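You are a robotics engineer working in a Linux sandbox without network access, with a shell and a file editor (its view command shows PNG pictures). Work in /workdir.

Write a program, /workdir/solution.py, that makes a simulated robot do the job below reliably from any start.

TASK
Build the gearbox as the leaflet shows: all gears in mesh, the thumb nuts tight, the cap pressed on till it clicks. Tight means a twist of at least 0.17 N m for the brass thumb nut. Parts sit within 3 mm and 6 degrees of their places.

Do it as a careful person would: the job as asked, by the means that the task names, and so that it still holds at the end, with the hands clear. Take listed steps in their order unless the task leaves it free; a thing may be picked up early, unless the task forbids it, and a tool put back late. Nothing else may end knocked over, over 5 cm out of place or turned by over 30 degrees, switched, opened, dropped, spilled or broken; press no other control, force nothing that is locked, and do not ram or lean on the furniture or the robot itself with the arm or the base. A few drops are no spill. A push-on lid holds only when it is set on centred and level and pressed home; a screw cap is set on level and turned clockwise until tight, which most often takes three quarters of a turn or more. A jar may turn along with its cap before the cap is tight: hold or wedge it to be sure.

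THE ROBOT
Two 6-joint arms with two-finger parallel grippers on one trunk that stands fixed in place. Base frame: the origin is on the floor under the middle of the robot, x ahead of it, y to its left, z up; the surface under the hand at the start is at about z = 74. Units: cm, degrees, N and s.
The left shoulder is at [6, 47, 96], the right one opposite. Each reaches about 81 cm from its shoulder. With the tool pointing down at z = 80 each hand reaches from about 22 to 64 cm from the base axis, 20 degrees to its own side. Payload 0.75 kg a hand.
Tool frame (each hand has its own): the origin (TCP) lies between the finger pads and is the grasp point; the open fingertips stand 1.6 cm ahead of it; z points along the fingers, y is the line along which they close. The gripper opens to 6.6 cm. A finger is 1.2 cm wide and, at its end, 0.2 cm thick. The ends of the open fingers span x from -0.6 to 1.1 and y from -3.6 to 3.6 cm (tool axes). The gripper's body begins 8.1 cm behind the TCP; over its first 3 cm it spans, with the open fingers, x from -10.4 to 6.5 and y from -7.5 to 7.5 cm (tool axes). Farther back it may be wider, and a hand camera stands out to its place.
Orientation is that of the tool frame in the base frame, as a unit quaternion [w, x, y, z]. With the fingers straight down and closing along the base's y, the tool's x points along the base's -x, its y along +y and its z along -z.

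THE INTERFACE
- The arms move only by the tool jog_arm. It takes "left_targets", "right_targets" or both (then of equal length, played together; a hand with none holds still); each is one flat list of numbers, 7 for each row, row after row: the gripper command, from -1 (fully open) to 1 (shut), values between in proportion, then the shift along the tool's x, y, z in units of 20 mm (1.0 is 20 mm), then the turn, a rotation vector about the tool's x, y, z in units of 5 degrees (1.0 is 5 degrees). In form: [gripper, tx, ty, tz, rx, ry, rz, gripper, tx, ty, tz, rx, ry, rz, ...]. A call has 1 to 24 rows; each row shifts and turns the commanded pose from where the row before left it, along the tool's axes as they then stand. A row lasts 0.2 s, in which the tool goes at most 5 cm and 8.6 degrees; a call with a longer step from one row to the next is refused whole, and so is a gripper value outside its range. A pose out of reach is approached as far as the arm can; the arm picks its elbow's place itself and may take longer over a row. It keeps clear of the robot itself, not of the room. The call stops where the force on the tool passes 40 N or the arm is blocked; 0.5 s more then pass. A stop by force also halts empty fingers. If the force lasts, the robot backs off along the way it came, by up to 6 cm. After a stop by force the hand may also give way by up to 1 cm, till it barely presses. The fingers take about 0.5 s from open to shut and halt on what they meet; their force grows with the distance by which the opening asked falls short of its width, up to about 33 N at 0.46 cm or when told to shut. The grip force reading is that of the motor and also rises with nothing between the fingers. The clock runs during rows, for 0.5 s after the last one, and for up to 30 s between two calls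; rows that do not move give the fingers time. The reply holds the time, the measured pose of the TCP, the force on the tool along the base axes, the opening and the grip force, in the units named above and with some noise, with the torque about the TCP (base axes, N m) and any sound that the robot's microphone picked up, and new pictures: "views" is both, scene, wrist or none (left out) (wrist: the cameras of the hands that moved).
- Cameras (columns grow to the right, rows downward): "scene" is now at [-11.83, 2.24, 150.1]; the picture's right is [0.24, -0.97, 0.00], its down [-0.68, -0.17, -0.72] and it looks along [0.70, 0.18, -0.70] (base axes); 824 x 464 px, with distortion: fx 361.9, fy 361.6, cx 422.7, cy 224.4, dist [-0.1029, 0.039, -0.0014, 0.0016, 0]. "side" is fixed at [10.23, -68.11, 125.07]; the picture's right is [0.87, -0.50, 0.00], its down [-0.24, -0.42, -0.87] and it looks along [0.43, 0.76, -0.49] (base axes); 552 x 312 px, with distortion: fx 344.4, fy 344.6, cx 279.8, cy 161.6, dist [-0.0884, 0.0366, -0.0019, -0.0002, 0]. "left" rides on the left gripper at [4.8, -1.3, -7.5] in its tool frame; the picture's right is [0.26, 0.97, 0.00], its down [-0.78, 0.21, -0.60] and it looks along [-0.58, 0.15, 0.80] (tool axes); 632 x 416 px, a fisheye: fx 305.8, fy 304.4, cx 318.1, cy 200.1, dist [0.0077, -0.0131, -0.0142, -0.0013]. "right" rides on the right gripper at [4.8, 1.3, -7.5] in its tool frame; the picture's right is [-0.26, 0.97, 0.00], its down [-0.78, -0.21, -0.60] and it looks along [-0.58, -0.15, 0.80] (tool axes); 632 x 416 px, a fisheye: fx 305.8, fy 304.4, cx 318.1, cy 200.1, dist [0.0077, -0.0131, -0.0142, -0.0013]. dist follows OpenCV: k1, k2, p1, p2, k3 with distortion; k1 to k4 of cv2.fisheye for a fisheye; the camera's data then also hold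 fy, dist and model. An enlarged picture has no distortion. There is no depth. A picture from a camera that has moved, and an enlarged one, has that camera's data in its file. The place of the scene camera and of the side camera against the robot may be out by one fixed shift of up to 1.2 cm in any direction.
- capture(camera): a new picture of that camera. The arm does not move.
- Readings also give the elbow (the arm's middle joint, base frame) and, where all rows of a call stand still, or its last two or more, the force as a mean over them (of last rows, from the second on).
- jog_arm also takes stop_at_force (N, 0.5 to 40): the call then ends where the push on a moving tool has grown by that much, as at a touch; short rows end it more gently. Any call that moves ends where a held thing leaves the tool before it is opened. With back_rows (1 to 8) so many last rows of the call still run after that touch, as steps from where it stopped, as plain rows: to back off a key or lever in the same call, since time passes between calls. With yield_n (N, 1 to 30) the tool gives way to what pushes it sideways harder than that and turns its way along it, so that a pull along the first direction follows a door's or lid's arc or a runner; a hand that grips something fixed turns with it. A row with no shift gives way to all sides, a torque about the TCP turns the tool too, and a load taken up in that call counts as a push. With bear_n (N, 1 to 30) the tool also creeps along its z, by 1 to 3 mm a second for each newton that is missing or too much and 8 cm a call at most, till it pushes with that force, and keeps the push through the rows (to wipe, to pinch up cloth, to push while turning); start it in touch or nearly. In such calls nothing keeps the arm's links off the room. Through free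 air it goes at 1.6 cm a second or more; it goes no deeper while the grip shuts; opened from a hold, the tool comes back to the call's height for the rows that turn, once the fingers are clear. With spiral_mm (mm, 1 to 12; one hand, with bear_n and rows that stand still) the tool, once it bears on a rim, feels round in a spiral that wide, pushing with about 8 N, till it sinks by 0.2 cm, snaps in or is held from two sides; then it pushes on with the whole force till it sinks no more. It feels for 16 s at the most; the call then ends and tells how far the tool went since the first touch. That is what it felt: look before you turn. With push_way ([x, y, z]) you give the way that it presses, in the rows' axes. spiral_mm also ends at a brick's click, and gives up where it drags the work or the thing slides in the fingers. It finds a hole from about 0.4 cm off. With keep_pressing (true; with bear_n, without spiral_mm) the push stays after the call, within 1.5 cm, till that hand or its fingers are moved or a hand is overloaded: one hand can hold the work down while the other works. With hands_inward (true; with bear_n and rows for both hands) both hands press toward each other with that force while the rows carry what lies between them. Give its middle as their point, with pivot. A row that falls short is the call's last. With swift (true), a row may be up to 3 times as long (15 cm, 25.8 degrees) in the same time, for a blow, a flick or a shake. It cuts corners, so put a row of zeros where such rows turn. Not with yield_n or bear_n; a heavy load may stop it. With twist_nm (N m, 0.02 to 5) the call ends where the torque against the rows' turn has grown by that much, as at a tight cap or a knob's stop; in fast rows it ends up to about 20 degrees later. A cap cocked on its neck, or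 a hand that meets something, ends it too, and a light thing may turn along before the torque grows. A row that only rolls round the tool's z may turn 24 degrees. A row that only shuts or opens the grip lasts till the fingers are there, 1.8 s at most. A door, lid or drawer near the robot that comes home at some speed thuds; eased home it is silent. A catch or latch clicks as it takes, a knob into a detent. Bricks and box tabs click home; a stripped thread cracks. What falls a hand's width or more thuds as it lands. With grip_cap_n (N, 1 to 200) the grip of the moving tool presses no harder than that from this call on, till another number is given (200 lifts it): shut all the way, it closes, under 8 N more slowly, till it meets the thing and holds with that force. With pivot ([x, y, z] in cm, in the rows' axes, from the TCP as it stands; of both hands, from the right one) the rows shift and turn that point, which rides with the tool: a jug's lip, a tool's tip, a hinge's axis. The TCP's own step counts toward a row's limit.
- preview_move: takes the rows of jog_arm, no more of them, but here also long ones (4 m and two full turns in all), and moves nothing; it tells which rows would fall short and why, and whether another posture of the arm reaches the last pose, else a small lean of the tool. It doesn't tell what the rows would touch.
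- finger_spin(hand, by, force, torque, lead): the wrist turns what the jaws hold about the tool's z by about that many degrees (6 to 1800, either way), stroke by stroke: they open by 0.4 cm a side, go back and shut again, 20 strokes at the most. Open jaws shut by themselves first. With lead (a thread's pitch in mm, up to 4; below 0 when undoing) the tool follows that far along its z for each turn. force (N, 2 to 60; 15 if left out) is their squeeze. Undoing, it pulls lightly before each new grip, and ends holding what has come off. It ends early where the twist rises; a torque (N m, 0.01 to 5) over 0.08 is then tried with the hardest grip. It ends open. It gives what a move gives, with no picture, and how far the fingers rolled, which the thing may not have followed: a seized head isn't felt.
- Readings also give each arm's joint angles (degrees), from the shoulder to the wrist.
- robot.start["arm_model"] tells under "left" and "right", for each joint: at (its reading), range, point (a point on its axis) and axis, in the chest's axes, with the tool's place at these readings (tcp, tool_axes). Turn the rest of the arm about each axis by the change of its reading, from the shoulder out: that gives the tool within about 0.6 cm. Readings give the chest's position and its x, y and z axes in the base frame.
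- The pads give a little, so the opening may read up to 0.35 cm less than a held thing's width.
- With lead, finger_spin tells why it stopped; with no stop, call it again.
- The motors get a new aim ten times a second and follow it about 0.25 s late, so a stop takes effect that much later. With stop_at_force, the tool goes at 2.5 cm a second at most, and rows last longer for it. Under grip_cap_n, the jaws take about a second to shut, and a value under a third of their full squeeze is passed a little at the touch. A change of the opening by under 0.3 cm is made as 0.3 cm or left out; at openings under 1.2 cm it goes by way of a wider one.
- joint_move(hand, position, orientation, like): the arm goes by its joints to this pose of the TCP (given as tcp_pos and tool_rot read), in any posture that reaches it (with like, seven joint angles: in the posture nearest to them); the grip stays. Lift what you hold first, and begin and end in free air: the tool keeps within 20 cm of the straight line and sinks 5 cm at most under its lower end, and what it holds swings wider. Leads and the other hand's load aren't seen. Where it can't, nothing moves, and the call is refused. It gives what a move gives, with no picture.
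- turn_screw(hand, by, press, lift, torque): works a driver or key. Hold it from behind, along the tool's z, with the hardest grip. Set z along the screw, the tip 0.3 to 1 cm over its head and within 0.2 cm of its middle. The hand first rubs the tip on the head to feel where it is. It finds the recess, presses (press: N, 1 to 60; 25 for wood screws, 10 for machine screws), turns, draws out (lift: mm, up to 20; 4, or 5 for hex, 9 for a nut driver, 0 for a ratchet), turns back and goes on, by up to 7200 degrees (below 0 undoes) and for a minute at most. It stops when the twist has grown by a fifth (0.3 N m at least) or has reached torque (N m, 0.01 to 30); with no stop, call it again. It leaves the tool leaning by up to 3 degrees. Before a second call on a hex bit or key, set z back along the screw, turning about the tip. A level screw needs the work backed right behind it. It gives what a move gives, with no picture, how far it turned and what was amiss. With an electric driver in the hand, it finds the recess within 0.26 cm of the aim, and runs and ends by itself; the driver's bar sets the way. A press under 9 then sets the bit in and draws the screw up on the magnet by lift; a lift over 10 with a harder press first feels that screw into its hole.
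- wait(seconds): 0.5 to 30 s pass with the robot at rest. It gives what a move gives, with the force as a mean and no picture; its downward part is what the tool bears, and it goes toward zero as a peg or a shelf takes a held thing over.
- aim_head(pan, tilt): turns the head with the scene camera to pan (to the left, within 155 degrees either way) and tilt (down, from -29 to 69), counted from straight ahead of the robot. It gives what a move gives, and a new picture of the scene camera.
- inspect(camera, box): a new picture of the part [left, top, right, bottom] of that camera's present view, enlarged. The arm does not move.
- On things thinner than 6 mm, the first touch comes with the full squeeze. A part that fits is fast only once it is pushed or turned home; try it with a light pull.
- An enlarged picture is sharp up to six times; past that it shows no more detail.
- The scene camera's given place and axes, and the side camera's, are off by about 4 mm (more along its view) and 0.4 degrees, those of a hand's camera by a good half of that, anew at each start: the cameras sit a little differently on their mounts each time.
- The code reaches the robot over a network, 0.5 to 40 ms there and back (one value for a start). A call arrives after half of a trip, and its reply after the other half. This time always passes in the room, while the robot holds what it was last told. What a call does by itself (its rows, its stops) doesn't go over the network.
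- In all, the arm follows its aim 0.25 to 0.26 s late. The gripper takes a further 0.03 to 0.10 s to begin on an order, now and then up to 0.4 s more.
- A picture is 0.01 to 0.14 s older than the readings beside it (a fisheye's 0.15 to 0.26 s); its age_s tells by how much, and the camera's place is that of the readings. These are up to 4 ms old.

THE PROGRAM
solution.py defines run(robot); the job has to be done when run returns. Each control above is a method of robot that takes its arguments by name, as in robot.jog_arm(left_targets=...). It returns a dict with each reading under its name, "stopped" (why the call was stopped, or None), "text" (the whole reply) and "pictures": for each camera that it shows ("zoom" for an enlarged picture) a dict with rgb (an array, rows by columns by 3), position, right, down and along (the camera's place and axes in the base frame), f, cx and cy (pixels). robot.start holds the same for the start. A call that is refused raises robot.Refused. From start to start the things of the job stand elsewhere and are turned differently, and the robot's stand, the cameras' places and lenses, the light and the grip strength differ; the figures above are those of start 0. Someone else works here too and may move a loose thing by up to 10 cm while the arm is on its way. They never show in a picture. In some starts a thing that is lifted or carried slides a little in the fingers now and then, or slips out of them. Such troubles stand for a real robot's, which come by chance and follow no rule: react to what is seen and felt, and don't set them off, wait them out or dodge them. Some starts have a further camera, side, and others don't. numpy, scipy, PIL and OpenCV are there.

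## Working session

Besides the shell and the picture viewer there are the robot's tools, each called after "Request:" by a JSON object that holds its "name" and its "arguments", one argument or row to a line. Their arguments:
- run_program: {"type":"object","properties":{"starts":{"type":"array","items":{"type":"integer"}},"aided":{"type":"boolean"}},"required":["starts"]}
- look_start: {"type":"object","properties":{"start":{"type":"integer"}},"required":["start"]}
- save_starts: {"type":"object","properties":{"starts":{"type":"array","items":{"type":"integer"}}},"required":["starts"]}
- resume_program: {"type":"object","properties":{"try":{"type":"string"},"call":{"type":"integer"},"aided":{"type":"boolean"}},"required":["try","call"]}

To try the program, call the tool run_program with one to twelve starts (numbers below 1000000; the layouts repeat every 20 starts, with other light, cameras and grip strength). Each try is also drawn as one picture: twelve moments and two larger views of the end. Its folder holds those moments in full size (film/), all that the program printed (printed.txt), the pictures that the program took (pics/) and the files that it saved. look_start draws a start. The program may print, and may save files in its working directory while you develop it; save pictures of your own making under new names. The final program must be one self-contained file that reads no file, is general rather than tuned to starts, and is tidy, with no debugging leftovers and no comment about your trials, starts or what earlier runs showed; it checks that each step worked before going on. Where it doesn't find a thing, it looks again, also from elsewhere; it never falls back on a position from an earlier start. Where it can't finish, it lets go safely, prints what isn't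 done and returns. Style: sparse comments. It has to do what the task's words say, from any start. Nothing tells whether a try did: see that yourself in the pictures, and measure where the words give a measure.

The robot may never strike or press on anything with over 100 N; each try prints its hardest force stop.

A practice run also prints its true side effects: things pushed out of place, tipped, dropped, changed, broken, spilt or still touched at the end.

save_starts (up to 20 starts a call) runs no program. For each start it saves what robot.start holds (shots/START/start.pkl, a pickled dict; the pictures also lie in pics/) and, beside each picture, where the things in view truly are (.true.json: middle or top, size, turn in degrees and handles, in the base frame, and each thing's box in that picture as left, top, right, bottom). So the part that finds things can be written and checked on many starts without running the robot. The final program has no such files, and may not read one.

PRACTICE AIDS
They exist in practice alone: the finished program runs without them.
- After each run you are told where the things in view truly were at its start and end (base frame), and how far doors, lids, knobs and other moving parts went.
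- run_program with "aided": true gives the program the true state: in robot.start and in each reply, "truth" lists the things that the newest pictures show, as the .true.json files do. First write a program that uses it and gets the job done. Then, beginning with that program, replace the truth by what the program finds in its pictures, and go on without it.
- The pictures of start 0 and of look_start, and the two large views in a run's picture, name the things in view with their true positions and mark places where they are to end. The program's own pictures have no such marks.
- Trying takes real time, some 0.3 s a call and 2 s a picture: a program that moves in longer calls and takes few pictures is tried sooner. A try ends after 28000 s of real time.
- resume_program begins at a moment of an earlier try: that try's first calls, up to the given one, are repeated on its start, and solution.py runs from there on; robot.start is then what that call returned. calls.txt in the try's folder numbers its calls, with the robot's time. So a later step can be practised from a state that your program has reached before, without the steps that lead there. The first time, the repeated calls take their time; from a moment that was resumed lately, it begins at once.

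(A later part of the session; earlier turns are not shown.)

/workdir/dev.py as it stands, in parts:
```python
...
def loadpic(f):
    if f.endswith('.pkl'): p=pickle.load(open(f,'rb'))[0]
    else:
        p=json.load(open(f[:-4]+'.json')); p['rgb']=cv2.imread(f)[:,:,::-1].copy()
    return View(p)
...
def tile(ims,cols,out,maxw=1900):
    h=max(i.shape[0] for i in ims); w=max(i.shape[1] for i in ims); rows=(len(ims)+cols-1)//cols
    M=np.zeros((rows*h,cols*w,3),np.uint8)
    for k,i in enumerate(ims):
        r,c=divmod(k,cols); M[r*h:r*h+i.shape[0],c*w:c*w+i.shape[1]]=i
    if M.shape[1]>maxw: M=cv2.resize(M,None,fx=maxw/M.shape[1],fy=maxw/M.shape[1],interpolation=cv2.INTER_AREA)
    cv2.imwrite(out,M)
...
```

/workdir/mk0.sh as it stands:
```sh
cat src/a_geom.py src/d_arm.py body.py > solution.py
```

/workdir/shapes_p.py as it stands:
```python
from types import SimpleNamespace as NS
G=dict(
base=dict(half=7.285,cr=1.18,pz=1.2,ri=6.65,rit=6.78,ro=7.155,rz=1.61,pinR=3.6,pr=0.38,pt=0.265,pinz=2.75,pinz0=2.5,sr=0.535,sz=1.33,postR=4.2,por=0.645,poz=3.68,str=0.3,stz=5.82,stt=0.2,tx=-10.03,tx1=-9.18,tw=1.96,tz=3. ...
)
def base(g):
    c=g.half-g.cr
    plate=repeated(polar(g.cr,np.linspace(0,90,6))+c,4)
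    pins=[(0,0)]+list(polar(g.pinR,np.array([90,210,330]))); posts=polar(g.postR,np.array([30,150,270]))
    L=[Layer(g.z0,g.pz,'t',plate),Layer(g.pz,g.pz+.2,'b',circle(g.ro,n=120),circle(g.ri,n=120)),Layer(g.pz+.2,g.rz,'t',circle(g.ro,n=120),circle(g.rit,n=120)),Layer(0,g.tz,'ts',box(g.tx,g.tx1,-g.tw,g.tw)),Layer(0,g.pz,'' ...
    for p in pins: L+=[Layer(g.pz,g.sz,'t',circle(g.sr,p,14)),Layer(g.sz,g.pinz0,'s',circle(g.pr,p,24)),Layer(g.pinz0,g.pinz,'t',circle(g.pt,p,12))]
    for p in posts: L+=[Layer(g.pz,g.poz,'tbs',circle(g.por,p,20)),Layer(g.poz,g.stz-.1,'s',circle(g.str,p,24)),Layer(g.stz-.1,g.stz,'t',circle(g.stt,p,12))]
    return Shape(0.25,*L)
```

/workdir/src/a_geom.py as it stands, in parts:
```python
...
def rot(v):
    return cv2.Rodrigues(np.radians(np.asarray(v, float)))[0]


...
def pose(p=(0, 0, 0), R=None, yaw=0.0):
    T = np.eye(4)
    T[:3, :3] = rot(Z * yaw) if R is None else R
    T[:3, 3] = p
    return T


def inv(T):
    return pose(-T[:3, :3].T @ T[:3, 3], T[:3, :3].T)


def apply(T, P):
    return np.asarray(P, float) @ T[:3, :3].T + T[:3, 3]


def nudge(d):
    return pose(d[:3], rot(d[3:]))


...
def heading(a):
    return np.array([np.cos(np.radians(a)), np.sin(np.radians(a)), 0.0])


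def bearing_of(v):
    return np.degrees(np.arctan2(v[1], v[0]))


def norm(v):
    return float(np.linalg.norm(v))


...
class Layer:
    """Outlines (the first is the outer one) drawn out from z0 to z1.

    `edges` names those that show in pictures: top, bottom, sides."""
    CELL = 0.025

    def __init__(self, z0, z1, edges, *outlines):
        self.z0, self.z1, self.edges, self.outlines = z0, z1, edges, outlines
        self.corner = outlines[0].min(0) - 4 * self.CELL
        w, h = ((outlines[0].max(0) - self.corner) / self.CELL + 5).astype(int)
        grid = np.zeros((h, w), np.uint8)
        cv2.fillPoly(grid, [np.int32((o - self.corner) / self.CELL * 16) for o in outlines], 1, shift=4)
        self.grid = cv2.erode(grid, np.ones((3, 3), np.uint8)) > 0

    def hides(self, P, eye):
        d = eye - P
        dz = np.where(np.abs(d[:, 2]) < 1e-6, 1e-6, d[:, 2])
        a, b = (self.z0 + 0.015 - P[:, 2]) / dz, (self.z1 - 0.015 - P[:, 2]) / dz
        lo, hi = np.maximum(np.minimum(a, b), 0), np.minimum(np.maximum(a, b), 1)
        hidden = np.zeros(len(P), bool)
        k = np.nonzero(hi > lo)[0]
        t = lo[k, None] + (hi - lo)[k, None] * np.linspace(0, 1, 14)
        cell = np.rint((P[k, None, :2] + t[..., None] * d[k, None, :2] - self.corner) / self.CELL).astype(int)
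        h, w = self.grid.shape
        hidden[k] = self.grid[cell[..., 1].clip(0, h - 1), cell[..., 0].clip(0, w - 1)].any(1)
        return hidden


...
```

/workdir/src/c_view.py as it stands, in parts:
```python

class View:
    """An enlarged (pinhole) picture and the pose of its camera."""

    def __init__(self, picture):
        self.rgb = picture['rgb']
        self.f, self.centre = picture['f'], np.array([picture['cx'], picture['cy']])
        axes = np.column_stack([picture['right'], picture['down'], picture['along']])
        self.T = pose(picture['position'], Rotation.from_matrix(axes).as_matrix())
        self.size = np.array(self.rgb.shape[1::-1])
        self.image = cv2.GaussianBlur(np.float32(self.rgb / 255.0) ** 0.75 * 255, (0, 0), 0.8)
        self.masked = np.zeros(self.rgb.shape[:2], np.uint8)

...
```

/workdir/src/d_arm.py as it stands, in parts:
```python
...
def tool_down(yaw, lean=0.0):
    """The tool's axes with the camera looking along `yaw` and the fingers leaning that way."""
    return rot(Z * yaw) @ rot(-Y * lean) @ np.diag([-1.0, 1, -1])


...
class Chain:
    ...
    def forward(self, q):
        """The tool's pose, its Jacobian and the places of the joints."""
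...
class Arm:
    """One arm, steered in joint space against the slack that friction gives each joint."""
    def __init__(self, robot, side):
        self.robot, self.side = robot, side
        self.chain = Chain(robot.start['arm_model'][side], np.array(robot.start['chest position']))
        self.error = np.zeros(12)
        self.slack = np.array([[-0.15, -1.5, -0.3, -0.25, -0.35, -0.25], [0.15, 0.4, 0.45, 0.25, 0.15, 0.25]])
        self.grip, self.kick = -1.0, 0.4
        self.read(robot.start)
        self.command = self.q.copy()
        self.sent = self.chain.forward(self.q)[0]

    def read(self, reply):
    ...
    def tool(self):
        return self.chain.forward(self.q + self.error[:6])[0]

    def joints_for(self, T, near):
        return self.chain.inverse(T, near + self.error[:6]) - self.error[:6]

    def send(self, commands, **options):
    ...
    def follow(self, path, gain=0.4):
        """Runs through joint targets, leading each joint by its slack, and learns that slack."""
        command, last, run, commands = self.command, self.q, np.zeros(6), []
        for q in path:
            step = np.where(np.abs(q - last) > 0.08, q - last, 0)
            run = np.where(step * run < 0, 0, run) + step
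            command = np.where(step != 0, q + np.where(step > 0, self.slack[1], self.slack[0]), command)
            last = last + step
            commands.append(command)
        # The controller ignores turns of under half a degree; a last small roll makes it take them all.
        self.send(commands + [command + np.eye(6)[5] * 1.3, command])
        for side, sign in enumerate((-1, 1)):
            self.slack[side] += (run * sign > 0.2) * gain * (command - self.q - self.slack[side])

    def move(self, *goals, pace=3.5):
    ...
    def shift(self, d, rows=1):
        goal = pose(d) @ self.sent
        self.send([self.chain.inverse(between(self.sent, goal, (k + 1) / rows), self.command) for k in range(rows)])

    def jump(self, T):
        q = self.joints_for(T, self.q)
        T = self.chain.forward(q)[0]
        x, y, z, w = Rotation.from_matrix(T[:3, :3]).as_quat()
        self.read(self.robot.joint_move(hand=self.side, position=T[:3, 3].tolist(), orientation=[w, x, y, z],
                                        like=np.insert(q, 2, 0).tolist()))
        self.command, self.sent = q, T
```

Request:
{"name": "run_program", "arguments": {
  "starts": [4],
  "aided": true
}}

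```text
start 4: the program ran to its end; ended at 182 s after 134 calls; force stops 0; side effects: none; picture: runs/013_start4/film.png
truly, at the start (base frame, cm): gearbox base middle [55.5, -1.4, 76.9], turned -91.0 degrees; skate bearing middle [34.9, -12.5, 75.5], turned -83.0 degrees; skate bearing middle [35.6, -17.9, 75.5], turned -83.0 degrees; skate bearing middle [36.3, -23.2, 75.5], turned -83.0 degrees; skate bearing middle [37.0, -28.6, 75.5], turned -83.0 degrees; ring gear middle [57.2, 20.0, 74.6], turned -108.0 degrees; planet gear middle [36.8, 21.6, 75.1], turned -73.0 degrees; planet gear middle [38.3, 14.9, 75.1], turned -85.0 degrees; planet gear middle [38.1, -4.1, 75.1], turned 145.0 degrees; sun gear middle [43.9, 21.6, 77.6], turned -87.0 degrees; three-armed cover middle [53.0, -22.6, 75.1], turned -86.0 degrees; hand crank middle [44.8, 6.6, 75.7], turned -97.0 degrees; brass thumb nut middle [64.3, -15.1, 74.8], turned 166.0 degrees; brass thumb nut middle [48.2, -33.1, 74.8], turned -46.0 degrees; brass thumb nut middle [42.6, -15.0, 74.8], turned -172.0 degrees; shaft cap middle [43.6, -27.0, 74.7], turned 154.0 degrees
truly, at the end (base frame, cm): gearbox base middle [55.5, -1.4, 76.9], turned -91.0 degrees; skate bearing middle [34.9, -12.5, 75.5], turned -83.0 degrees; skate bearing middle [35.6, -17.9, 75.5], turned -83.0 degrees; skate bearing middle [36.3, -23.2, 75.5], turned -83.0 degrees; skate bearing middle [37.0, -28.6, 75.5], turned -83.0 degrees; ring gear middle [57.2, 20.0, 74.6], turned -108.0 degrees; planet gear middle [36.8, 21.6, 75.1], turned -73.0 degrees; planet gear middle [38.3, 14.9, 75.1], turned -85.0 degrees; planet gear middle [38.1, -4.1, 75.1], turned 145.0 degrees; sun gear middle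 [43.9, 21.6, 77.6], turned -87.0 degrees; three-armed cover middle [53.0, -22.6, 75.1], turned -86.0 degrees; hand crank middle [44.8, 6.6, 75.7], turned -97.0 degrees; brass thumb nut middle [64.3, -15.1, 74.8], turned 166.0 degrees; brass thumb nut middle [48.2, -33.1, 74.8], turned -46.0 degrees; brass thumb nut middle [42.6, -15.0, 74.8], turned -172.0 degrees; shaft cap middle [43.6, -27.0, 74.7], turned 154.0 degrees
```

```bash
cd /workdir; cat runs/013*/out.txt
```

```text
0 0 rot [ 0.36 -0.51 -0.24] slack [-0.07 -1.81 -0.71  0.   -0.06 -0.16] [ 0.11 -1.17  0.06  0.09  0.14 -0.11]
    r  -3.0  -3.8   0.1  -1.4   0.1  -1.0   1.1   3.3   4.0  -0.4
    t  -0.4  -0.3   0.2  -0.1   0.2  -1.2  -0.9  -1.1  -0.9   0.2
    z  -6.2  -6.4  -2.5  -3.4  -2.8  -2.9  -2.2  -2.2  -6.6  -6.4
0 1 rot [ 0.2  -0.35  0.35] slack [-0.05 -2.25 -0.67 -0.04 -0.11 -0.26] [ 0.06 -0.91  0.01  0.05  0.09 -0.24]
    r   1.5   1.6  -0.1  -0.5  -0.8  -0.5   1.2   0.3   0.8  -0.6
    t  -0.2   0.8   0.8  -1.6   0.6  -0.3  -0.5  -0.6  -0.5  -0.4
    z   7.1   9.5  -2.1   0.2  -0.5  -0.3  -3.7 -10.1 -16.4  -4.6
0 2 rot [ 0.42 -0.5   0.43] slack [-0.05 -2.53 -0.59 -0.15 -0.19 -0.32] [ 0.14 -0.71 -0.13  0.01  0.15 -0.09]
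    r   2.0  -2.1  -2.2   2.4   1.0  -1.0  -0.1   0.4   1.0  -1.1
    t   1.8   1.2  -0.3  -0.2  -0.2  -0.6  -0.4  -0.4  -0.4  -0.3
    z   6.7   2.0   1.0   3.5   2.0  -0.7  -1.7  -4.1 -10.2  -5.9
1 0 rot [ 0.16 -0.12  0.08] slack [-0.12 -2.75 -0.39  0.07 -0.17 -0.32] [ 0.14 -0.45 -0.05  0.09 -0.02 -0.09]
    r   1.4   0.9   1.8  -1.2  -0.3  -0.7   1.4   2.4   2.4   0.3
    t  -0.0  -1.3   0.8   0.1  -0.1  -0.2  -0.9  -0.7  -0.8  -0.7
    z   3.5   2.8   1.8  -1.9  -0.4  -0.5  -2.6  -7.6 -14.0  -1.6
1 1 rot [ 0.38 -0.21  0.08] slack [-0.12 -2.76 -0.38  0.07 -0.02 -0.32] [ 0.14 -0.39 -0.2   0.09 -0.06 -0.11]
    r  -0.4  -0.7  -2.5   0.8   1.9  -0.2   0.4   0.7   0.3  -1.2
    t  -0.1   3.3   0.5  -0.1  -1.6   0.6   0.4   0.4   0.3  -1.4
    z  -0.7   1.0  -1.3  -1.9   3.0   1.0  -4.5 -10.6 -17.2  -1.6
1 2 rot [ 0.08 -0.05  0.09] slack [-0.12 -2.72 -0.52  0.07 -0.01 -0.37] [ 0.1  -0.26 -0.2   0.09  0.03 -0.18]
    r  -0.4  -0.7  -1.0   0.5   0.6   0.6   1.4   1.3   1.7  -0.7
    t   1.0   1.0   0.7   0.1   0.0  -0.7  -0.7  -1.0  -0.7   0.7
    z   1.9   0.2  -2.0  -1.9  -1.9  -2.0  -4.0 -10.2 -15.8  -2.4
2 0 rot [-0.   -0.19  0.18] slack [-0.16 -2.79 -0.49  0.03 -0.29 -0.36] [ 0.1  -0.46  0.11  0.24  0.1  -0.18]
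    r  -0.9  -0.0   0.9  -1.0  -0.5   1.5   2.4   2.8   2.1  -0.5
    t  -0.3  -0.9   0.8   0.2   0.3  -0.1  -0.4  -0.6  -0.9  -0.8
    z  -2.0  -0.9   0.1  -0.5   0.0   0.9  -1.6  -7.0 -14.0  -1.8
2 1 rot [ 0.34 -0.18  0.43] slack [-0.16 -2.7  -0.49  0.03 -0.28 -0.42] [ 0.05 -0.43 -0.08  0.24  0.07 -0.37]
    r  -0.4  -1.6  -0.5   0.0   0.4   1.1   1.9   2.2   2.1  -1.1
    t   0.4   1.7   0.5   0.2   0.0  -0.5  -0.7  -0.8  -0.9  -1.5
    z   0.1  -0.5  -0.1   1.3  -1.0   1.2  -3.2  -9.7 -15.5  -1.7
2 2 rot [ 0.23 -0.21 -0.12] slack [-0.16 -2.66 -0.57  0.03 -0.33 -0.41] [ 0.05 -0.48 -0.02  0.22 -0.08 -0.34]
    r  -0.4  -0.3  -0.4  -0.3  -0.3  -0.3   0.7   1.8   1.6  -1.4
    t  -0.3  -0.1  -0.1   0.0   0.3   0.4   0.2   0.2   0.1   0.7
    z  -1.2  -1.4  -1.6  -1.7  -1.6  -2.7  -5.5  -9.5 -15.0  -1.3
3 0 rot [ 0.3  -0.21 -0.07] slack [-0.08 -2.53 -0.26  0.09 -0.36 -0.41] [ 0.09 -0.29 -0.14  0.22 -0.08 -0.43]
    r   0.2   1.5   0.9   0.7   0.7  -1.4  -1.2   0.7   0.8  -1.6
    t   0.4  -0.5   0.1   0.0  -0.1  -0.5  -0.5  -0.4  -0.6   0.2
    z   1.2   0.7   2.2   0.3   1.7  -1.3  -6.7 -10.7 -16.3  -1.9
3 1 rot [ 0.37 -0.27 -0.04] slack [-0.08 -2.51 -0.26  0.09 -0.23 -0.41] [ 0.09 -0.27 -0.15  0.22 -0.1  -0.32]
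    r  -0.3  -0.9  -0.3  -0.1  -1.0   0.3   2.1   2.8   2.8  -1.7
    t   1.4   2.0  -0.0  -0.2   0.9   0.1  -0.0   0.0  -0.2  -0.6
    z  -0.9   0.6   0.5  -0.7   0.1  -0.7  -4.2 -10.3 -16.0  -1.1
3 2 rot [ 0.07 -0.05 -0.05] slack [-0.08 -2.48 -0.26  0.09 -0.38 -0.41] [ 0.09 -0.32  0.16  0.22 -0.16 -0.32]
    r   0.0  -0.2  -0.2  -0.3  -0.3  -0.3  -0.1   1.6   1.0  -0.3
    t   1.4   1.4  -0.5  -0.7  -0.7  -0.5  -0.2  -0.3  -0.1   0.5
    z   0.2  -0.3  -0.6  -0.8  -0.9  -0.9  -5.2 -10.2 -16.4  -0.6
```

```bash
cd /workdir; cat > body.py <<'E'
np.set_printoptions(suppress=True,linewidth=200,precision=2)
def run(robot):
    L,A=Arm(robot,'left'),Arm(robot,'right')
    L.jump(pose([22,35,105],tool_down(0))); A.jump(pose([36,-10,95],tool_down(40)))
    f=open('out.txt','w'); rng=np.random.default_rng(0); E=np.eye(6)
    for trial in range(4):
        p=np.array([41,0,84.])+rng.uniform(-3,3,3)*[1,1,0]; R=tool_down(53+rng.uniform(-25,25),20)
        if trial%2: p+=[-2,-7,0]; R=tool_down(53+rng.uniform(-70,70),0)
        rad=p-A.chain.shoulder; Q=rot(Z*bearing_of(rad)).T
        def miss():
            T,J,_=A.chain.forward(A.q); e=p-T[:3,3]; return e-J[:3,1]*e[2]/J[2,1]
        for mode in (0,1,2):
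            A.move(pose(p+[-3,-4,6],R)); A.move(pose(p+3*Z,R),pose(p+.6*Z+.2*Q[0],R),pace=1.5)
            out=[np.r_[(Q@-miss())[:2],A.tool[2,3]-p[2]]]
            for i in range(8):
                e=miss()
                if norm(e)<.035: break
                A.shift(e*1.1); out.append(np.r_[(Q@-miss())[:2],A.tool[2,3]-p[2]])
            n=len(out)
            for i in range(2):
                c=A.command
                if mode==0: A.send([c+E[1]*.7])
                if mode==1: A.send([c+E[1]*.7+E[5]*1.3,c+E[1]*.7])
                if mode==2: A.send([c+E[5]*1.5,c+E[1]*.35-E[5]*1.5,c+E[1]*.7+E[5]*1.5,c+E[1]*.7])
                out.append(np.r_[(Q@-miss())[:2],A.tool[2,3]-p[2]])
            out=np.array(out)*10
            print(trial,mode,file=f)
            for k in range(3): print('   ','rtz'[k],' '.join('%5.1f'%x for x in out[:n,k]),'|',' '.join('%5.1f'%x for x in out[n:,k]),file=f)
    f.close()
E
sh mk0.sh
```

```text
(no output)
```

Request:
{"name": "run_program", "arguments": {
  "starts": [4],
  "aided": true
}}

```text
start 4: the program ran to its end; ended at 119 s after 113 calls; force stops 0; side effects: none; picture: runs/014_start4/film.png
truly, at the start (base frame, cm): gearbox base middle [55.5, -1.4, 76.9], turned -91.0 degrees; skate bearing middle [34.9, -12.5, 75.5], turned -83.0 degrees; skate bearing middle [35.6, -17.9, 75.5], turned -83.0 degrees; skate bearing middle [36.3, -23.2, 75.5], turned -83.0 degrees; skate bearing middle [37.0, -28.6, 75.5], turned -83.0 degrees; ring gear middle [57.2, 20.0, 74.6], turned -108.0 degrees; planet gear middle [36.8, 21.6, 75.1], turned -73.0 degrees; planet gear middle [38.3, 14.9, 75.1], turned -85.0 degrees; planet gear middle [38.1, -4.1, 75.1], turned 145.0 degrees; sun gear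 middle [43.9, 21.6, 77.6], turned -87.0 degrees; three-armed cover middle [53.0, -22.6, 75.1], turned -86.0 degrees; hand crank middle [44.8, 6.6, 75.7], turned -97.0 degrees; brass thumb nut middle [64.3, -15.1, 74.8], turned 166.0 degrees; brass thumb nut middle [48.2, -33.1, 74.8], turned -46.0 degrees; brass thumb nut middle [42.6, -15.0, 74.8], turned -172.0 degrees; shaft cap middle [43.6, -27.0, 74.7], turned 154.0 degrees
truly, at the end (base frame, cm): gearbox base middle [55.5, -1.4, 76.9], turned -91.0 degrees; skate bearing middle [34.9, -12.5, 75.5], turned -83.0 degrees; skate bearing middle [35.6, -17.9, 75.5], turned -83.0 degrees; skate bearing middle [36.3, -23.2, 75.5], turned -83.0 degrees; skate bearing middle [37.0, -28.6, 75.5], turned -83.0 degrees; ring gear middle [57.2, 20.0, 74.6], turned -108.0 degrees; planet gear middle [36.8, 21.6, 75.1], turned -73.0 degrees; planet gear middle [38.3, 14.9, 75.1], turned -85.0 degrees; planet gear middle [38.1, -4.1, 75.1], turned 145.0 degrees; sun gear middle [43.9, 21.6, 77.6], turned -87.0 degrees; three-armed cover middle [53.0, -22.6, 75.1], turned -86.0 degrees; hand crank middle [44.8, 6.6, 75.7], turned -97.0 degrees; brass thumb nut middle [64.3, -15.1, 74.8], turned 166.0 degrees; brass thumb nut middle [48.2, -33.1, 74.8], turned -46.0 degrees; brass thumb nut middle [42.6, -15.0, 74.8], turned -172.0 degrees; shaft cap middle [43.6, -27.0, 74.7], turned 154.0 degrees
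```

```bash
cd /workdir; cat runs/014*/out.txt
```

```text
0 0
    r  -1.9  -0.2  -0.1 |  -0.1  -0.2
    t  -1.3  -1.5  -0.3 |   0.1   0.1
    z  -1.7  -3.9  -3.9 | -10.0 -17.1
0 1
    r   0.1   0.1   0.3 |   0.3  -0.0
    t   1.3   1.3  -0.0 |  -0.8  -1.1
    z   1.3   1.1   0.5 |  -5.7 -12.8
0 2
    r   0.4   0.4   0.4   0.2 |  -0.2  -0.4
    t  -0.9  -1.1  -0.7   0.2 |   0.3   0.3
    z   3.4   3.3   3.2   3.0 |  -1.9  -9.4
1 0
    r   0.6   0.1   0.1  -0.0  -0.1  -0.1  -0.1  -0.2 |  -0.8   0.5
    t   1.6   1.3   0.9  -0.9  -1.0  -1.0  -1.0   0.1 |  -0.0   0.1
    z   4.8   3.8   3.6   3.3   3.0   2.8   2.5   2.7 |  -4.0  -7.7
1 1
    r   0.4   0.5  -0.0 |  -1.1  -0.5
    t  -1.1   0.1   0.3 |   1.6   1.7
    z   2.5   2.1   1.0 |  -3.9  -8.3
1 2
    r   0.8  -0.7  -0.7   0.3 |   0.1   0.8
    t   1.1   1.2   0.5  -0.1 |  -0.4  -1.0
    z   5.3   3.3   2.9   3.5 |  -1.8  -8.7
2 0
    r  -2.3   1.0   1.2   0.8  -0.2 |  -0.2  -0.5
    t   0.2   0.7   0.7   0.9   0.2 |  -0.2  -0.4
    z   0.7   1.4   1.3   0.6  -1.3 |  -3.7 -10.1
2 1
    r   0.6   0.6   0.0  -0.1  -0.2  -0.2  -0.3  -0.1  -0.1 |   0.6   0.6
    t   0.5   1.0   0.6   0.5   0.4  -0.5  -0.7  -0.7  -0.7 |  -0.9  -1.0
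    z   3.5   2.5   0.7   0.4   0.2   0.0  -0.1  -0.1  -0.1 |  -3.9 -10.4
2 2
    r  -1.2   0.4   0.7   0.7   0.8  -0.3  -0.4  -0.7  -0.7 |  -0.5  -0.2
    t   0.8   1.0   0.9  -0.4  -0.4  -0.7  -0.7  -0.7  -0.8 |   0.2   0.3
    z   4.4   5.1   5.1   5.2   5.1   1.6   1.2   1.0   0.9 |   0.3  -8.1
3 0
    r   1.5   0.5  -0.7  -0.8  -0.7   0.3   0.5   0.5   0.6 |   0.5  -0.3
    t   0.8   1.1   0.2  -0.2  -0.3  -0.3  -0.3  -0.2  -0.3 |  -0.2   0.1
    z   8.0   5.5   2.9   2.8   2.8   4.0   4.1   4.2   4.2 |   1.3  -5.4
3 1
    r  -0.8  -0.7   0.2   1.1   1.1  -0.3  -0.4  -0.3  -0.3 |  -0.3   0.3
    t   0.7   0.5  -0.6  -0.6  -0.6  -0.5  -0.4  -0.3  -0.3 |   0.5   0.7
    z   6.1   5.1   4.4   4.7   4.6   1.8   1.7   1.6   1.6 |   1.0  -6.0
3 2
    r   0.2   0.2   0.4   0.5  -0.0  -0.4  -0.6  -0.5  -0.5 |  -0.1   1.2
    t   1.5   1.5  -0.1  -0.6  -0.7  -0.7   0.1   0.3   0.3 |   0.6   0.2
    z   5.6   5.4   5.3   5.1   4.2   3.7   3.5   3.5   3.4 |  -2.6  -8.3
```

```bash
cd /workdir
cat t4.py | head -20; cat > t5.py <<'E'
from dev import *
ims=[loadpic(f'runs/004_start0/{n}.pkl').rgb[:,:,::-1] for n in ['planet2','sun1','ring1']]
ims[1]=cv2.resize(ims[1][:480,180:660],(632,632)); ims[2]=cv2.resize(ims[2][:240,230:470],(632,632),interpolation=cv2.INTER_CUBIC)
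ims+=[cv2.imread(f'runs/002_start0/pics/{k}_zoom.png')[:,100:732] for k in ('009','011','012')]
tile(ims,3,'v/m2.png')
E
python3 t5.py
```

```text
from dev import *
from kin import Kin
from scipy.optimize import least_squares
out=pickle.load(open('v/cal.pkl','rb'))
for run in ('005_start0','005_start3'):
  truth,am=pickle.load(open(f'runs/{run}/truth.pkl','rb'))
  for side in ('left','right'):
    K=Kin(am[side],np.array([0,0,96.]))
    D=[v for k,v in out.items() if k[:2]==(run,side)]
    Q=[K.ik(d[4],d[5],d[3]) for d in D]
    for mode in range(4):
      def res(x):
        r=[]
        for (s,C,Cr,q0,p,R,T,cp,cR),q in zip(D,Q):
            a,A,J=K.fk(q); M=inv(pose(a,A))@Cr
            dq=x[:6].copy()
            if mode in(1,3): dq[[1,2,4]]+=x[18:21]*J[2,[1,2,4]]
            b,B,_=K.fk(q+dq)
            W=nudge(x[12:18]); W=pose((50,0,75))@W@pose((-50,0,-75))
            Tt=pose(b,B)
```

View /workdir/v/m2.png

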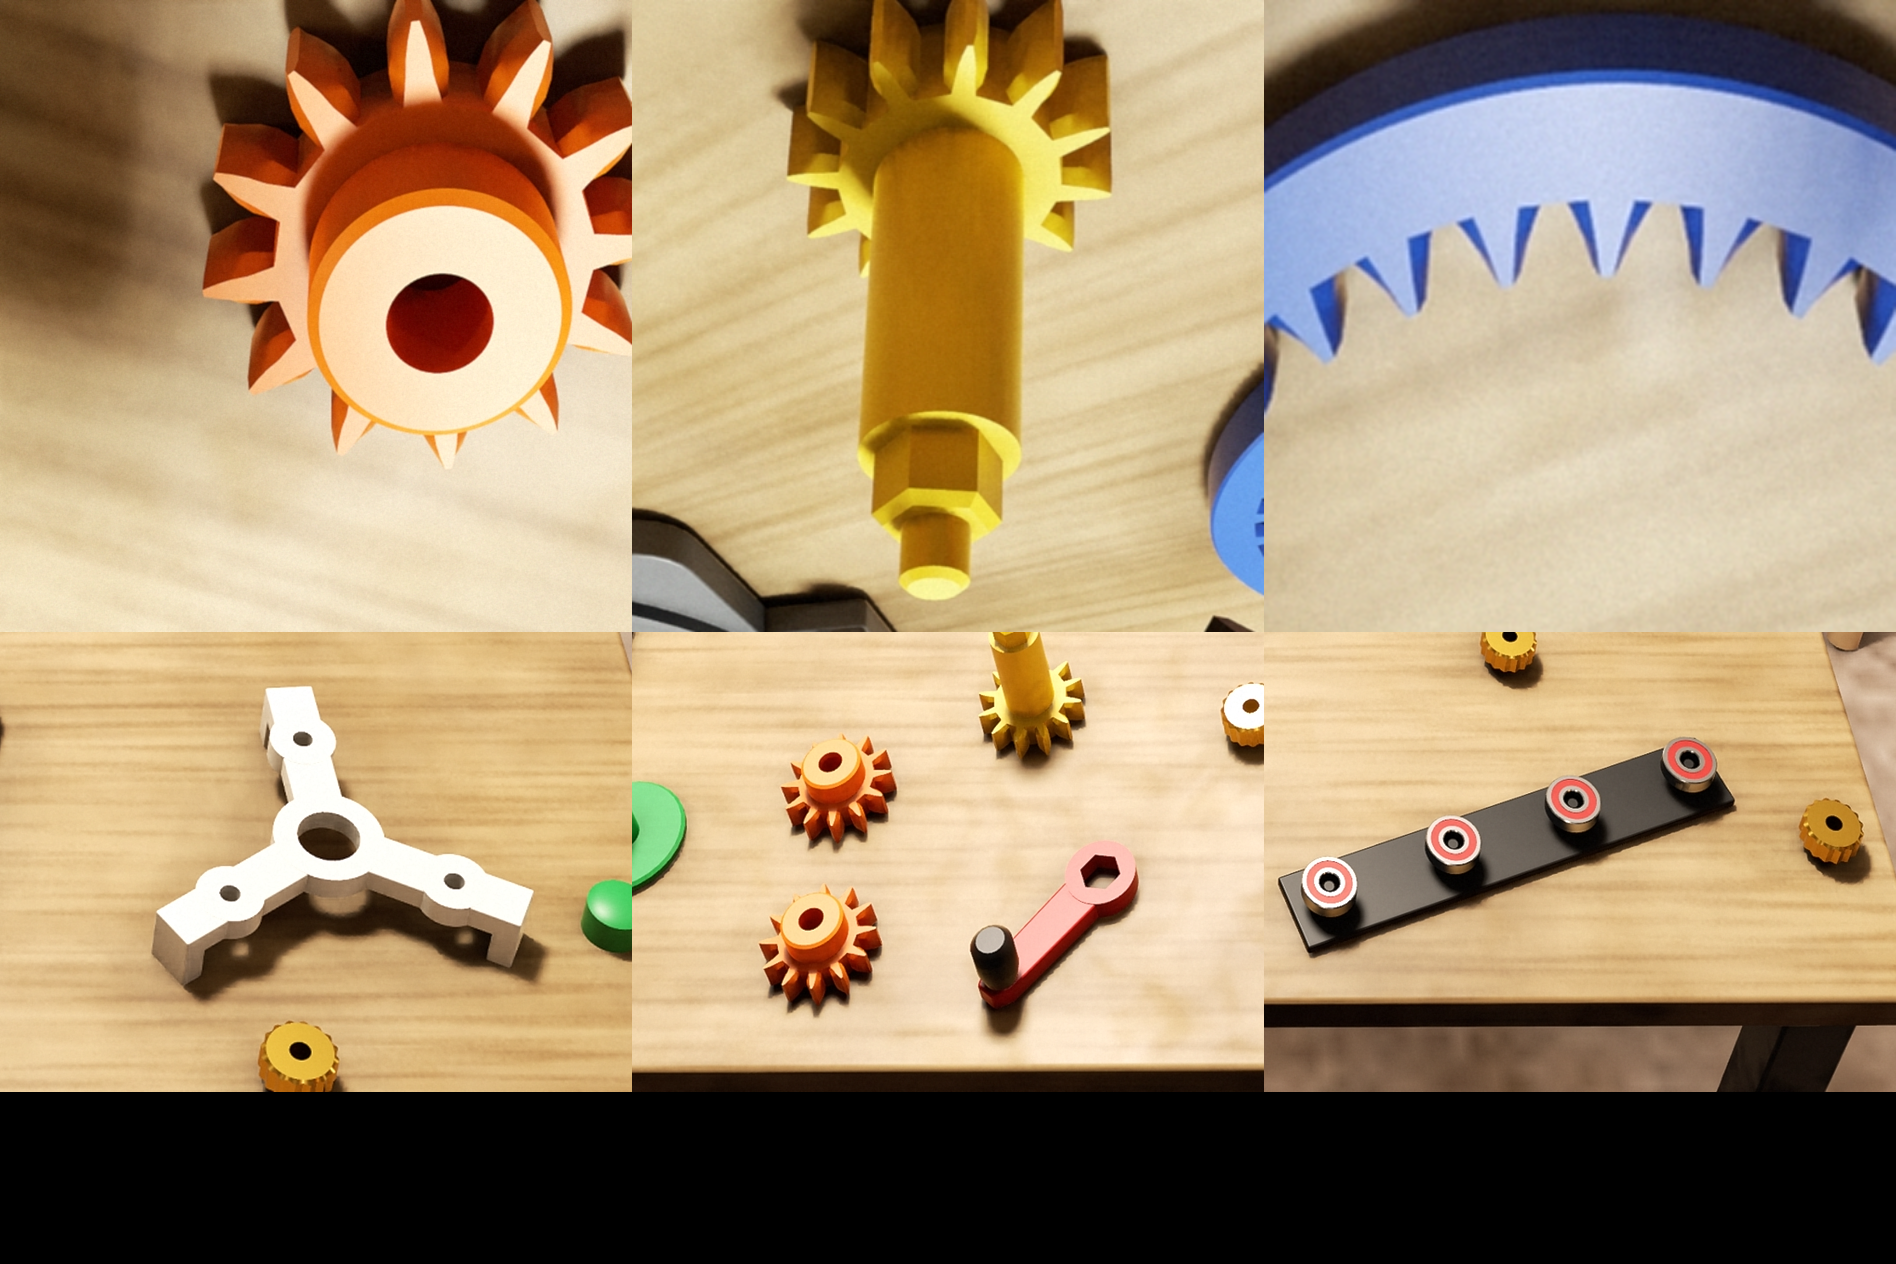

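```bash
cd /workdir; sed -n 20,24p t4.py; python3 - <<'E'
s=open('/workdir/src/d_arm.py').read()
s=s.replace('''        self.read(robot.start)
''','''        self.read(robot.start)
        self.lens = robot.start['pictures'][side]
        self.mount = inv(self.told) @ camera_pose(self.lens)
''')
s=s.replace('''    def joints_for(''','''    def camera(self, q, error):
        return self.chain.forward(q + error[:6])[0] @ nudge(error[6:]) @ self.mount

    def look(self, point, radius):
        """An enlarged picture of everything within `radius` of `point`."""
        self.send([self.command])
        view = enlarge(self.robot, self.side, self.lens, apply(inv(self.camera(self.q, self.error)), point), radius)
        self.read(self.robot.last)
        view.T = self.camera(self.q, self.error)
        return view

    def joints_for(''')
s=s.replace('''        # The controller ignores turns of under half a degree; a last small roll makes it take them all.
        self.send(commands + [command + np.eye(6)[5] * 1.3, command])
''','''        self.send(commands)
''')
s=s.replace("self.grip, self.kick = -1.0, 0.4","self.grip = -1.0")
s=s.replace('''        self.read(self.robot.last)
''','')
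open('/workdir/src/d_arm.py','w').write(s)
s=open('/workdir/src/c_view.py').read()
s=s.replace('''class View:''','''def camera_pose(picture):
    axes = np.column_stack([picture['right'], picture['down'], picture['along']])
    return pose(picture['position'], Rotation.from_matrix(axes).as_matrix())


def enlarge(robot, camera, lens, point, radius):
    """Has the camera enlarge what lies within `radius` of `point` (in the camera's axes)."""
    size = np.array(lens['rgb'].shape[1::-1])
    ends = np.array([point - radius * X, point + radius * X]) * norm(point) / point[2] - point * (norm(point) / point[2] - 1)
    K = np.array([[lens['f'], 0, lens['cx']], [0, lens.get('fy', lens['f']), lens['cy']], [0, 0, 1.0]])
    if 'fisheye' in str(lens.get('model')):
        uv = cv2.fisheye.distortPoints((ends[:, :2] / ends[:, 2:])[None], K, np.array(lens['dist'], float))[0]
    else:
        uv = cv2.projectPoints(ends, np.zeros(3), np.zeros(3), K, np.array(lens.get('dist', np.zeros(5)), float))[0][:, 0]
    half = np.array([np.clip(abs(uv[1, 0] - uv[0, 0]) / 2, 25, size[0] / 2), 6])
    middle = np.clip(uv.mean(0), half, size - half)
    region = np.r_[middle - half, middle + half].astype(int).tolist()
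    return View(robot.inspect(camera=camera, box=region)['pictures']['zoom'])


class View:''')
s=s.replace('''        axes = np.column_stack([picture['right'], picture['down'], picture['along']])
        self.T = pose(picture['position'], Rotation.from_matrix(axes).as_matrix())
''','''        self.T = camera_pose(picture)
''')
open('/workdir/src/c_view.py','w').write(s)
import pickle
s=pickle.load(open('/workdir/shots/0/start.pkl','rb'))
for k in ('left','scene'): print({a:b for a,b in s['pictures'][k].items() if a!='rgb'})
E
cat > body.py <<'E'
import pickle
def save(v,name,**kw):
    pickle.dump((dict(rgb=v.rgb,f=v.f,cx=v.centre[0],cy=v.centre[1],position=v.T[:3,3],right=v.T[:3,0],down=v.T[:3,1],along=v.T[:3,2]),kw),open(name+'.pkl','wb'))
def run(robot):
    L,R=Arm(robot,'left'),Arm(robot,'right')
    L.jump(pose([22,35,105],tool_down(0))); R.jump(pose([22,-35,105],tool_down(0)))
    L.error[:]=[1.57,.23,-.27,-4.09,-.71,-6.12,-.07,-.02,.26,.14,-.09,.03]; R.error[:]=[.72,.5,-.4,-1.98,-.6,-2.62,-.36,.1,.01,.28,-.05,0]
    for A,items in ((L,[('planet',(30.5,26.7),2.3,3),('sun',(40.6,20.7),7.2,5),('crank',(31.3,18.1),3.3,5),('ring',(53.2,27.1),1.2,8.5),('nut',(39.9,11.8),1.6,2.2)]),
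                    (R,[('bearing',(31.7,-11.9),1.9,2.2),('cover',(50.9,-17.4),2.2,8.5),('cap',(47.5,-26.7),1.4,2)])):
        for name,xy,top,rad in items:
            p=np.r_[xy,74+top/2]; az=bearing_of(p-A.chain.shoulder)
            for k,(dy,back,h) in enumerate(((-60,0,0),(0,5,0),(60,-3,0),(-20,9,0))):
                if name in('ring','cover'): dy/=2; back+=2; h=2
                T=pose(np.r_[xy,0]-back*heading(az+dy)+Z*max(74+top+4+h,84.5 if A is L else 0),tool_down(az+dy))
                A.move(T); A.send([A.command]); save(A.look(p,rad),f'{name}{k}',q=A.q,tool=A.tool)
        A.move(pose([45,8 if A is L else -8,86],tool_down(-30 if A is L else 30,10)))
        save(A.look(np.array([52.2,1.4,76]),10),f'base{A.side}',q=A.q,tool=A.tool)
        A.move(pose([42,12,86],tool_down(-40)) if A is L else pose([40,-3,86],tool_down(40,10)))
        for k,g in enumerate((-1,-.2,.4)):
            A.grip=g; A.send([A.command]*3); save(A.look(apply(A.tool,[0,0,0]),5),f'finger{A.side}{k}',q=A.q,tool=A.tool,gap=A.gap)
        A.grip=-1; A.move(pose([22,35 if A is L else -35,105],tool_down(0)))
E
cat > mk0.sh <<'E'
cat src/a_geom.py src/c_view.py src/d_arm.py body.py > solution.py
E
sh mk0.sh
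```

```text
            Tt=pose(b,B)
            if mode>=2:
                Tt=pose(a+(b-a)*x[21],B)
            P=W@Tt@nudge(x[6:12])@M
            e=offset(inv(P@inv(M))@C@inv(M)); r.append(e*[10,10,10,3,3,3])
{'position': array([ 27.88,  12.53, 112.47]), 'right': array([-0.2563,  0.9666,  0.011 ]), 'down': array([0.7805, 0.2002, 0.5923]), 'along': array([ 0.5703,  0.1604, -0.8056]), 'f': 305.8, 'cx': 318.1, 'cy': 200.1, 'fy': 304.4, 'dist': array([ 0.0077, -0.0131, -0.0142, -0.0013]), 'model': 'fisheye', 'age_s': 0.242}
{'position': array([-11.83,   2.24, 150.1 ]), 'right': array([ 0.2448, -0.9696,  0.    ]), 'down': array([-0.6752, -0.1704, -0.7177]), 'along': array([ 0.6959,  0.1757, -0.6964]), 'f': 361.9, 'cx': 422.7, 'cy': 224.4, 'fy': 361.6, 'dist': array([-0.1029,  0.039 , -0.0014,  0.0016,  0.    ]), 'model': 'radial', 'age_s': 0.041}
```

Request:
{"name": "run_program", "arguments": {
  "starts": [0],
  "aided": true
}}

```text
start 0: the program ran to its end; ended at 151 s after 158 calls; force stops 0; side effects: none; picture: runs/015_start0/film.png
truly, at the start (base frame, cm): gearbox base middle [52.5, 2.8, 76.9], turned -104.0 degrees; skate bearing middle [29.9, -6.8, 75.5], turned -71.0 degrees; skate bearing middle [31.7, -11.9, 75.5], turned -71.0 degrees; skate bearing middle [33.5, -17.0, 75.5], turned -71.0 degrees; skate bearing middle [35.3, -22.1, 75.5], turned -71.0 degrees; ring gear middle [53.2, 27.1, 74.6], turned 171.0 degrees; planet gear middle [30.5, 26.7, 75.1], turned -82.0 degrees; planet gear middle [37.0, 27.5, 75.1], turned -81.0 degrees; planet gear middle [32.6, 5.6, 75.1], turned -35.0 degrees; sun gear middle [40.6, 20.7, 77.6], turned -95.0 degrees; three-armed cover middle [50.9, -17.4, 75.1], turned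 94.0 degrees; hand crank middle [31.3, 18.1, 75.7], turned 144.0 degrees; brass thumb nut middle [39.9, 11.8, 74.8], turned -129.0 degrees; brass thumb nut middle [32.6, -27.4, 74.8], turned -22.0 degrees; brass thumb nut middle [41.7, -15.5, 74.8], turned 31.0 degrees; shaft cap middle [47.5, -26.7, 74.7], turned -155.0 degrees
truly, at the end (base frame, cm): gearbox base middle [52.5, 2.8, 76.9], turned -104.0 degrees; skate bearing middle [29.9, -6.8, 75.5], turned -71.0 degrees; skate bearing middle [31.7, -11.9, 75.5], turned -71.0 degrees; skate bearing middle [33.5, -17.0, 75.5], turned -71.0 degrees; skate bearing middle [35.3, -22.1, 75.5], turned -71.0 degrees; ring gear middle [53.2, 27.1, 74.6], turned 171.0 degrees; planet gear middle [30.5, 26.7, 75.1], turned -82.0 degrees; planet gear middle [37.0, 27.5, 75.1], turned -81.0 degrees; planet gear middle [32.6, 5.6, 75.1], turned -35.0 degrees; sun gear middle [40.6, 20.7, 77.6], turned -95.0 degrees; three-armed cover middle [50.9, -17.4, 75.1], turned 94.0 degrees; hand crank middle [31.3, 18.1, 75.7], turned 144.0 degrees; brass thumb nut middle [39.9, 11.8, 74.8], turned -129.0 degrees; brass thumb nut middle [32.6, -27.4, 74.8], turned -22.0 degrees; brass thumb nut middle [41.7, -15.5, 74.8], turned 31.0 degrees; shaft cap middle [47.5, -26.7, 74.7], turned -155.0 degrees
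```

```bash
cd /workdir; cat > t5.py <<'E'
from dev import *
d='runs/015_start0/'
ims=[cv2.resize(loadpic(f'{d}{n}{k}.pkl').rgb[:,:,::-1],(316,316)) for n in ['planet','sun','crank','ring','nut','bearing','cover','cap'] for k in range(4)]
ims+=[cv2.resize(loadpic(f'{d}{n}.pkl').rgb[:,:,::-1],(316,316)) for n in ['baseleft','baseright']+[f'finger{s}{k}' for s in('left','right') for k in range(3)]]
tile(ims,8,'v/m2.png')
E
python3 t5.py
```

```text
(no output)
```

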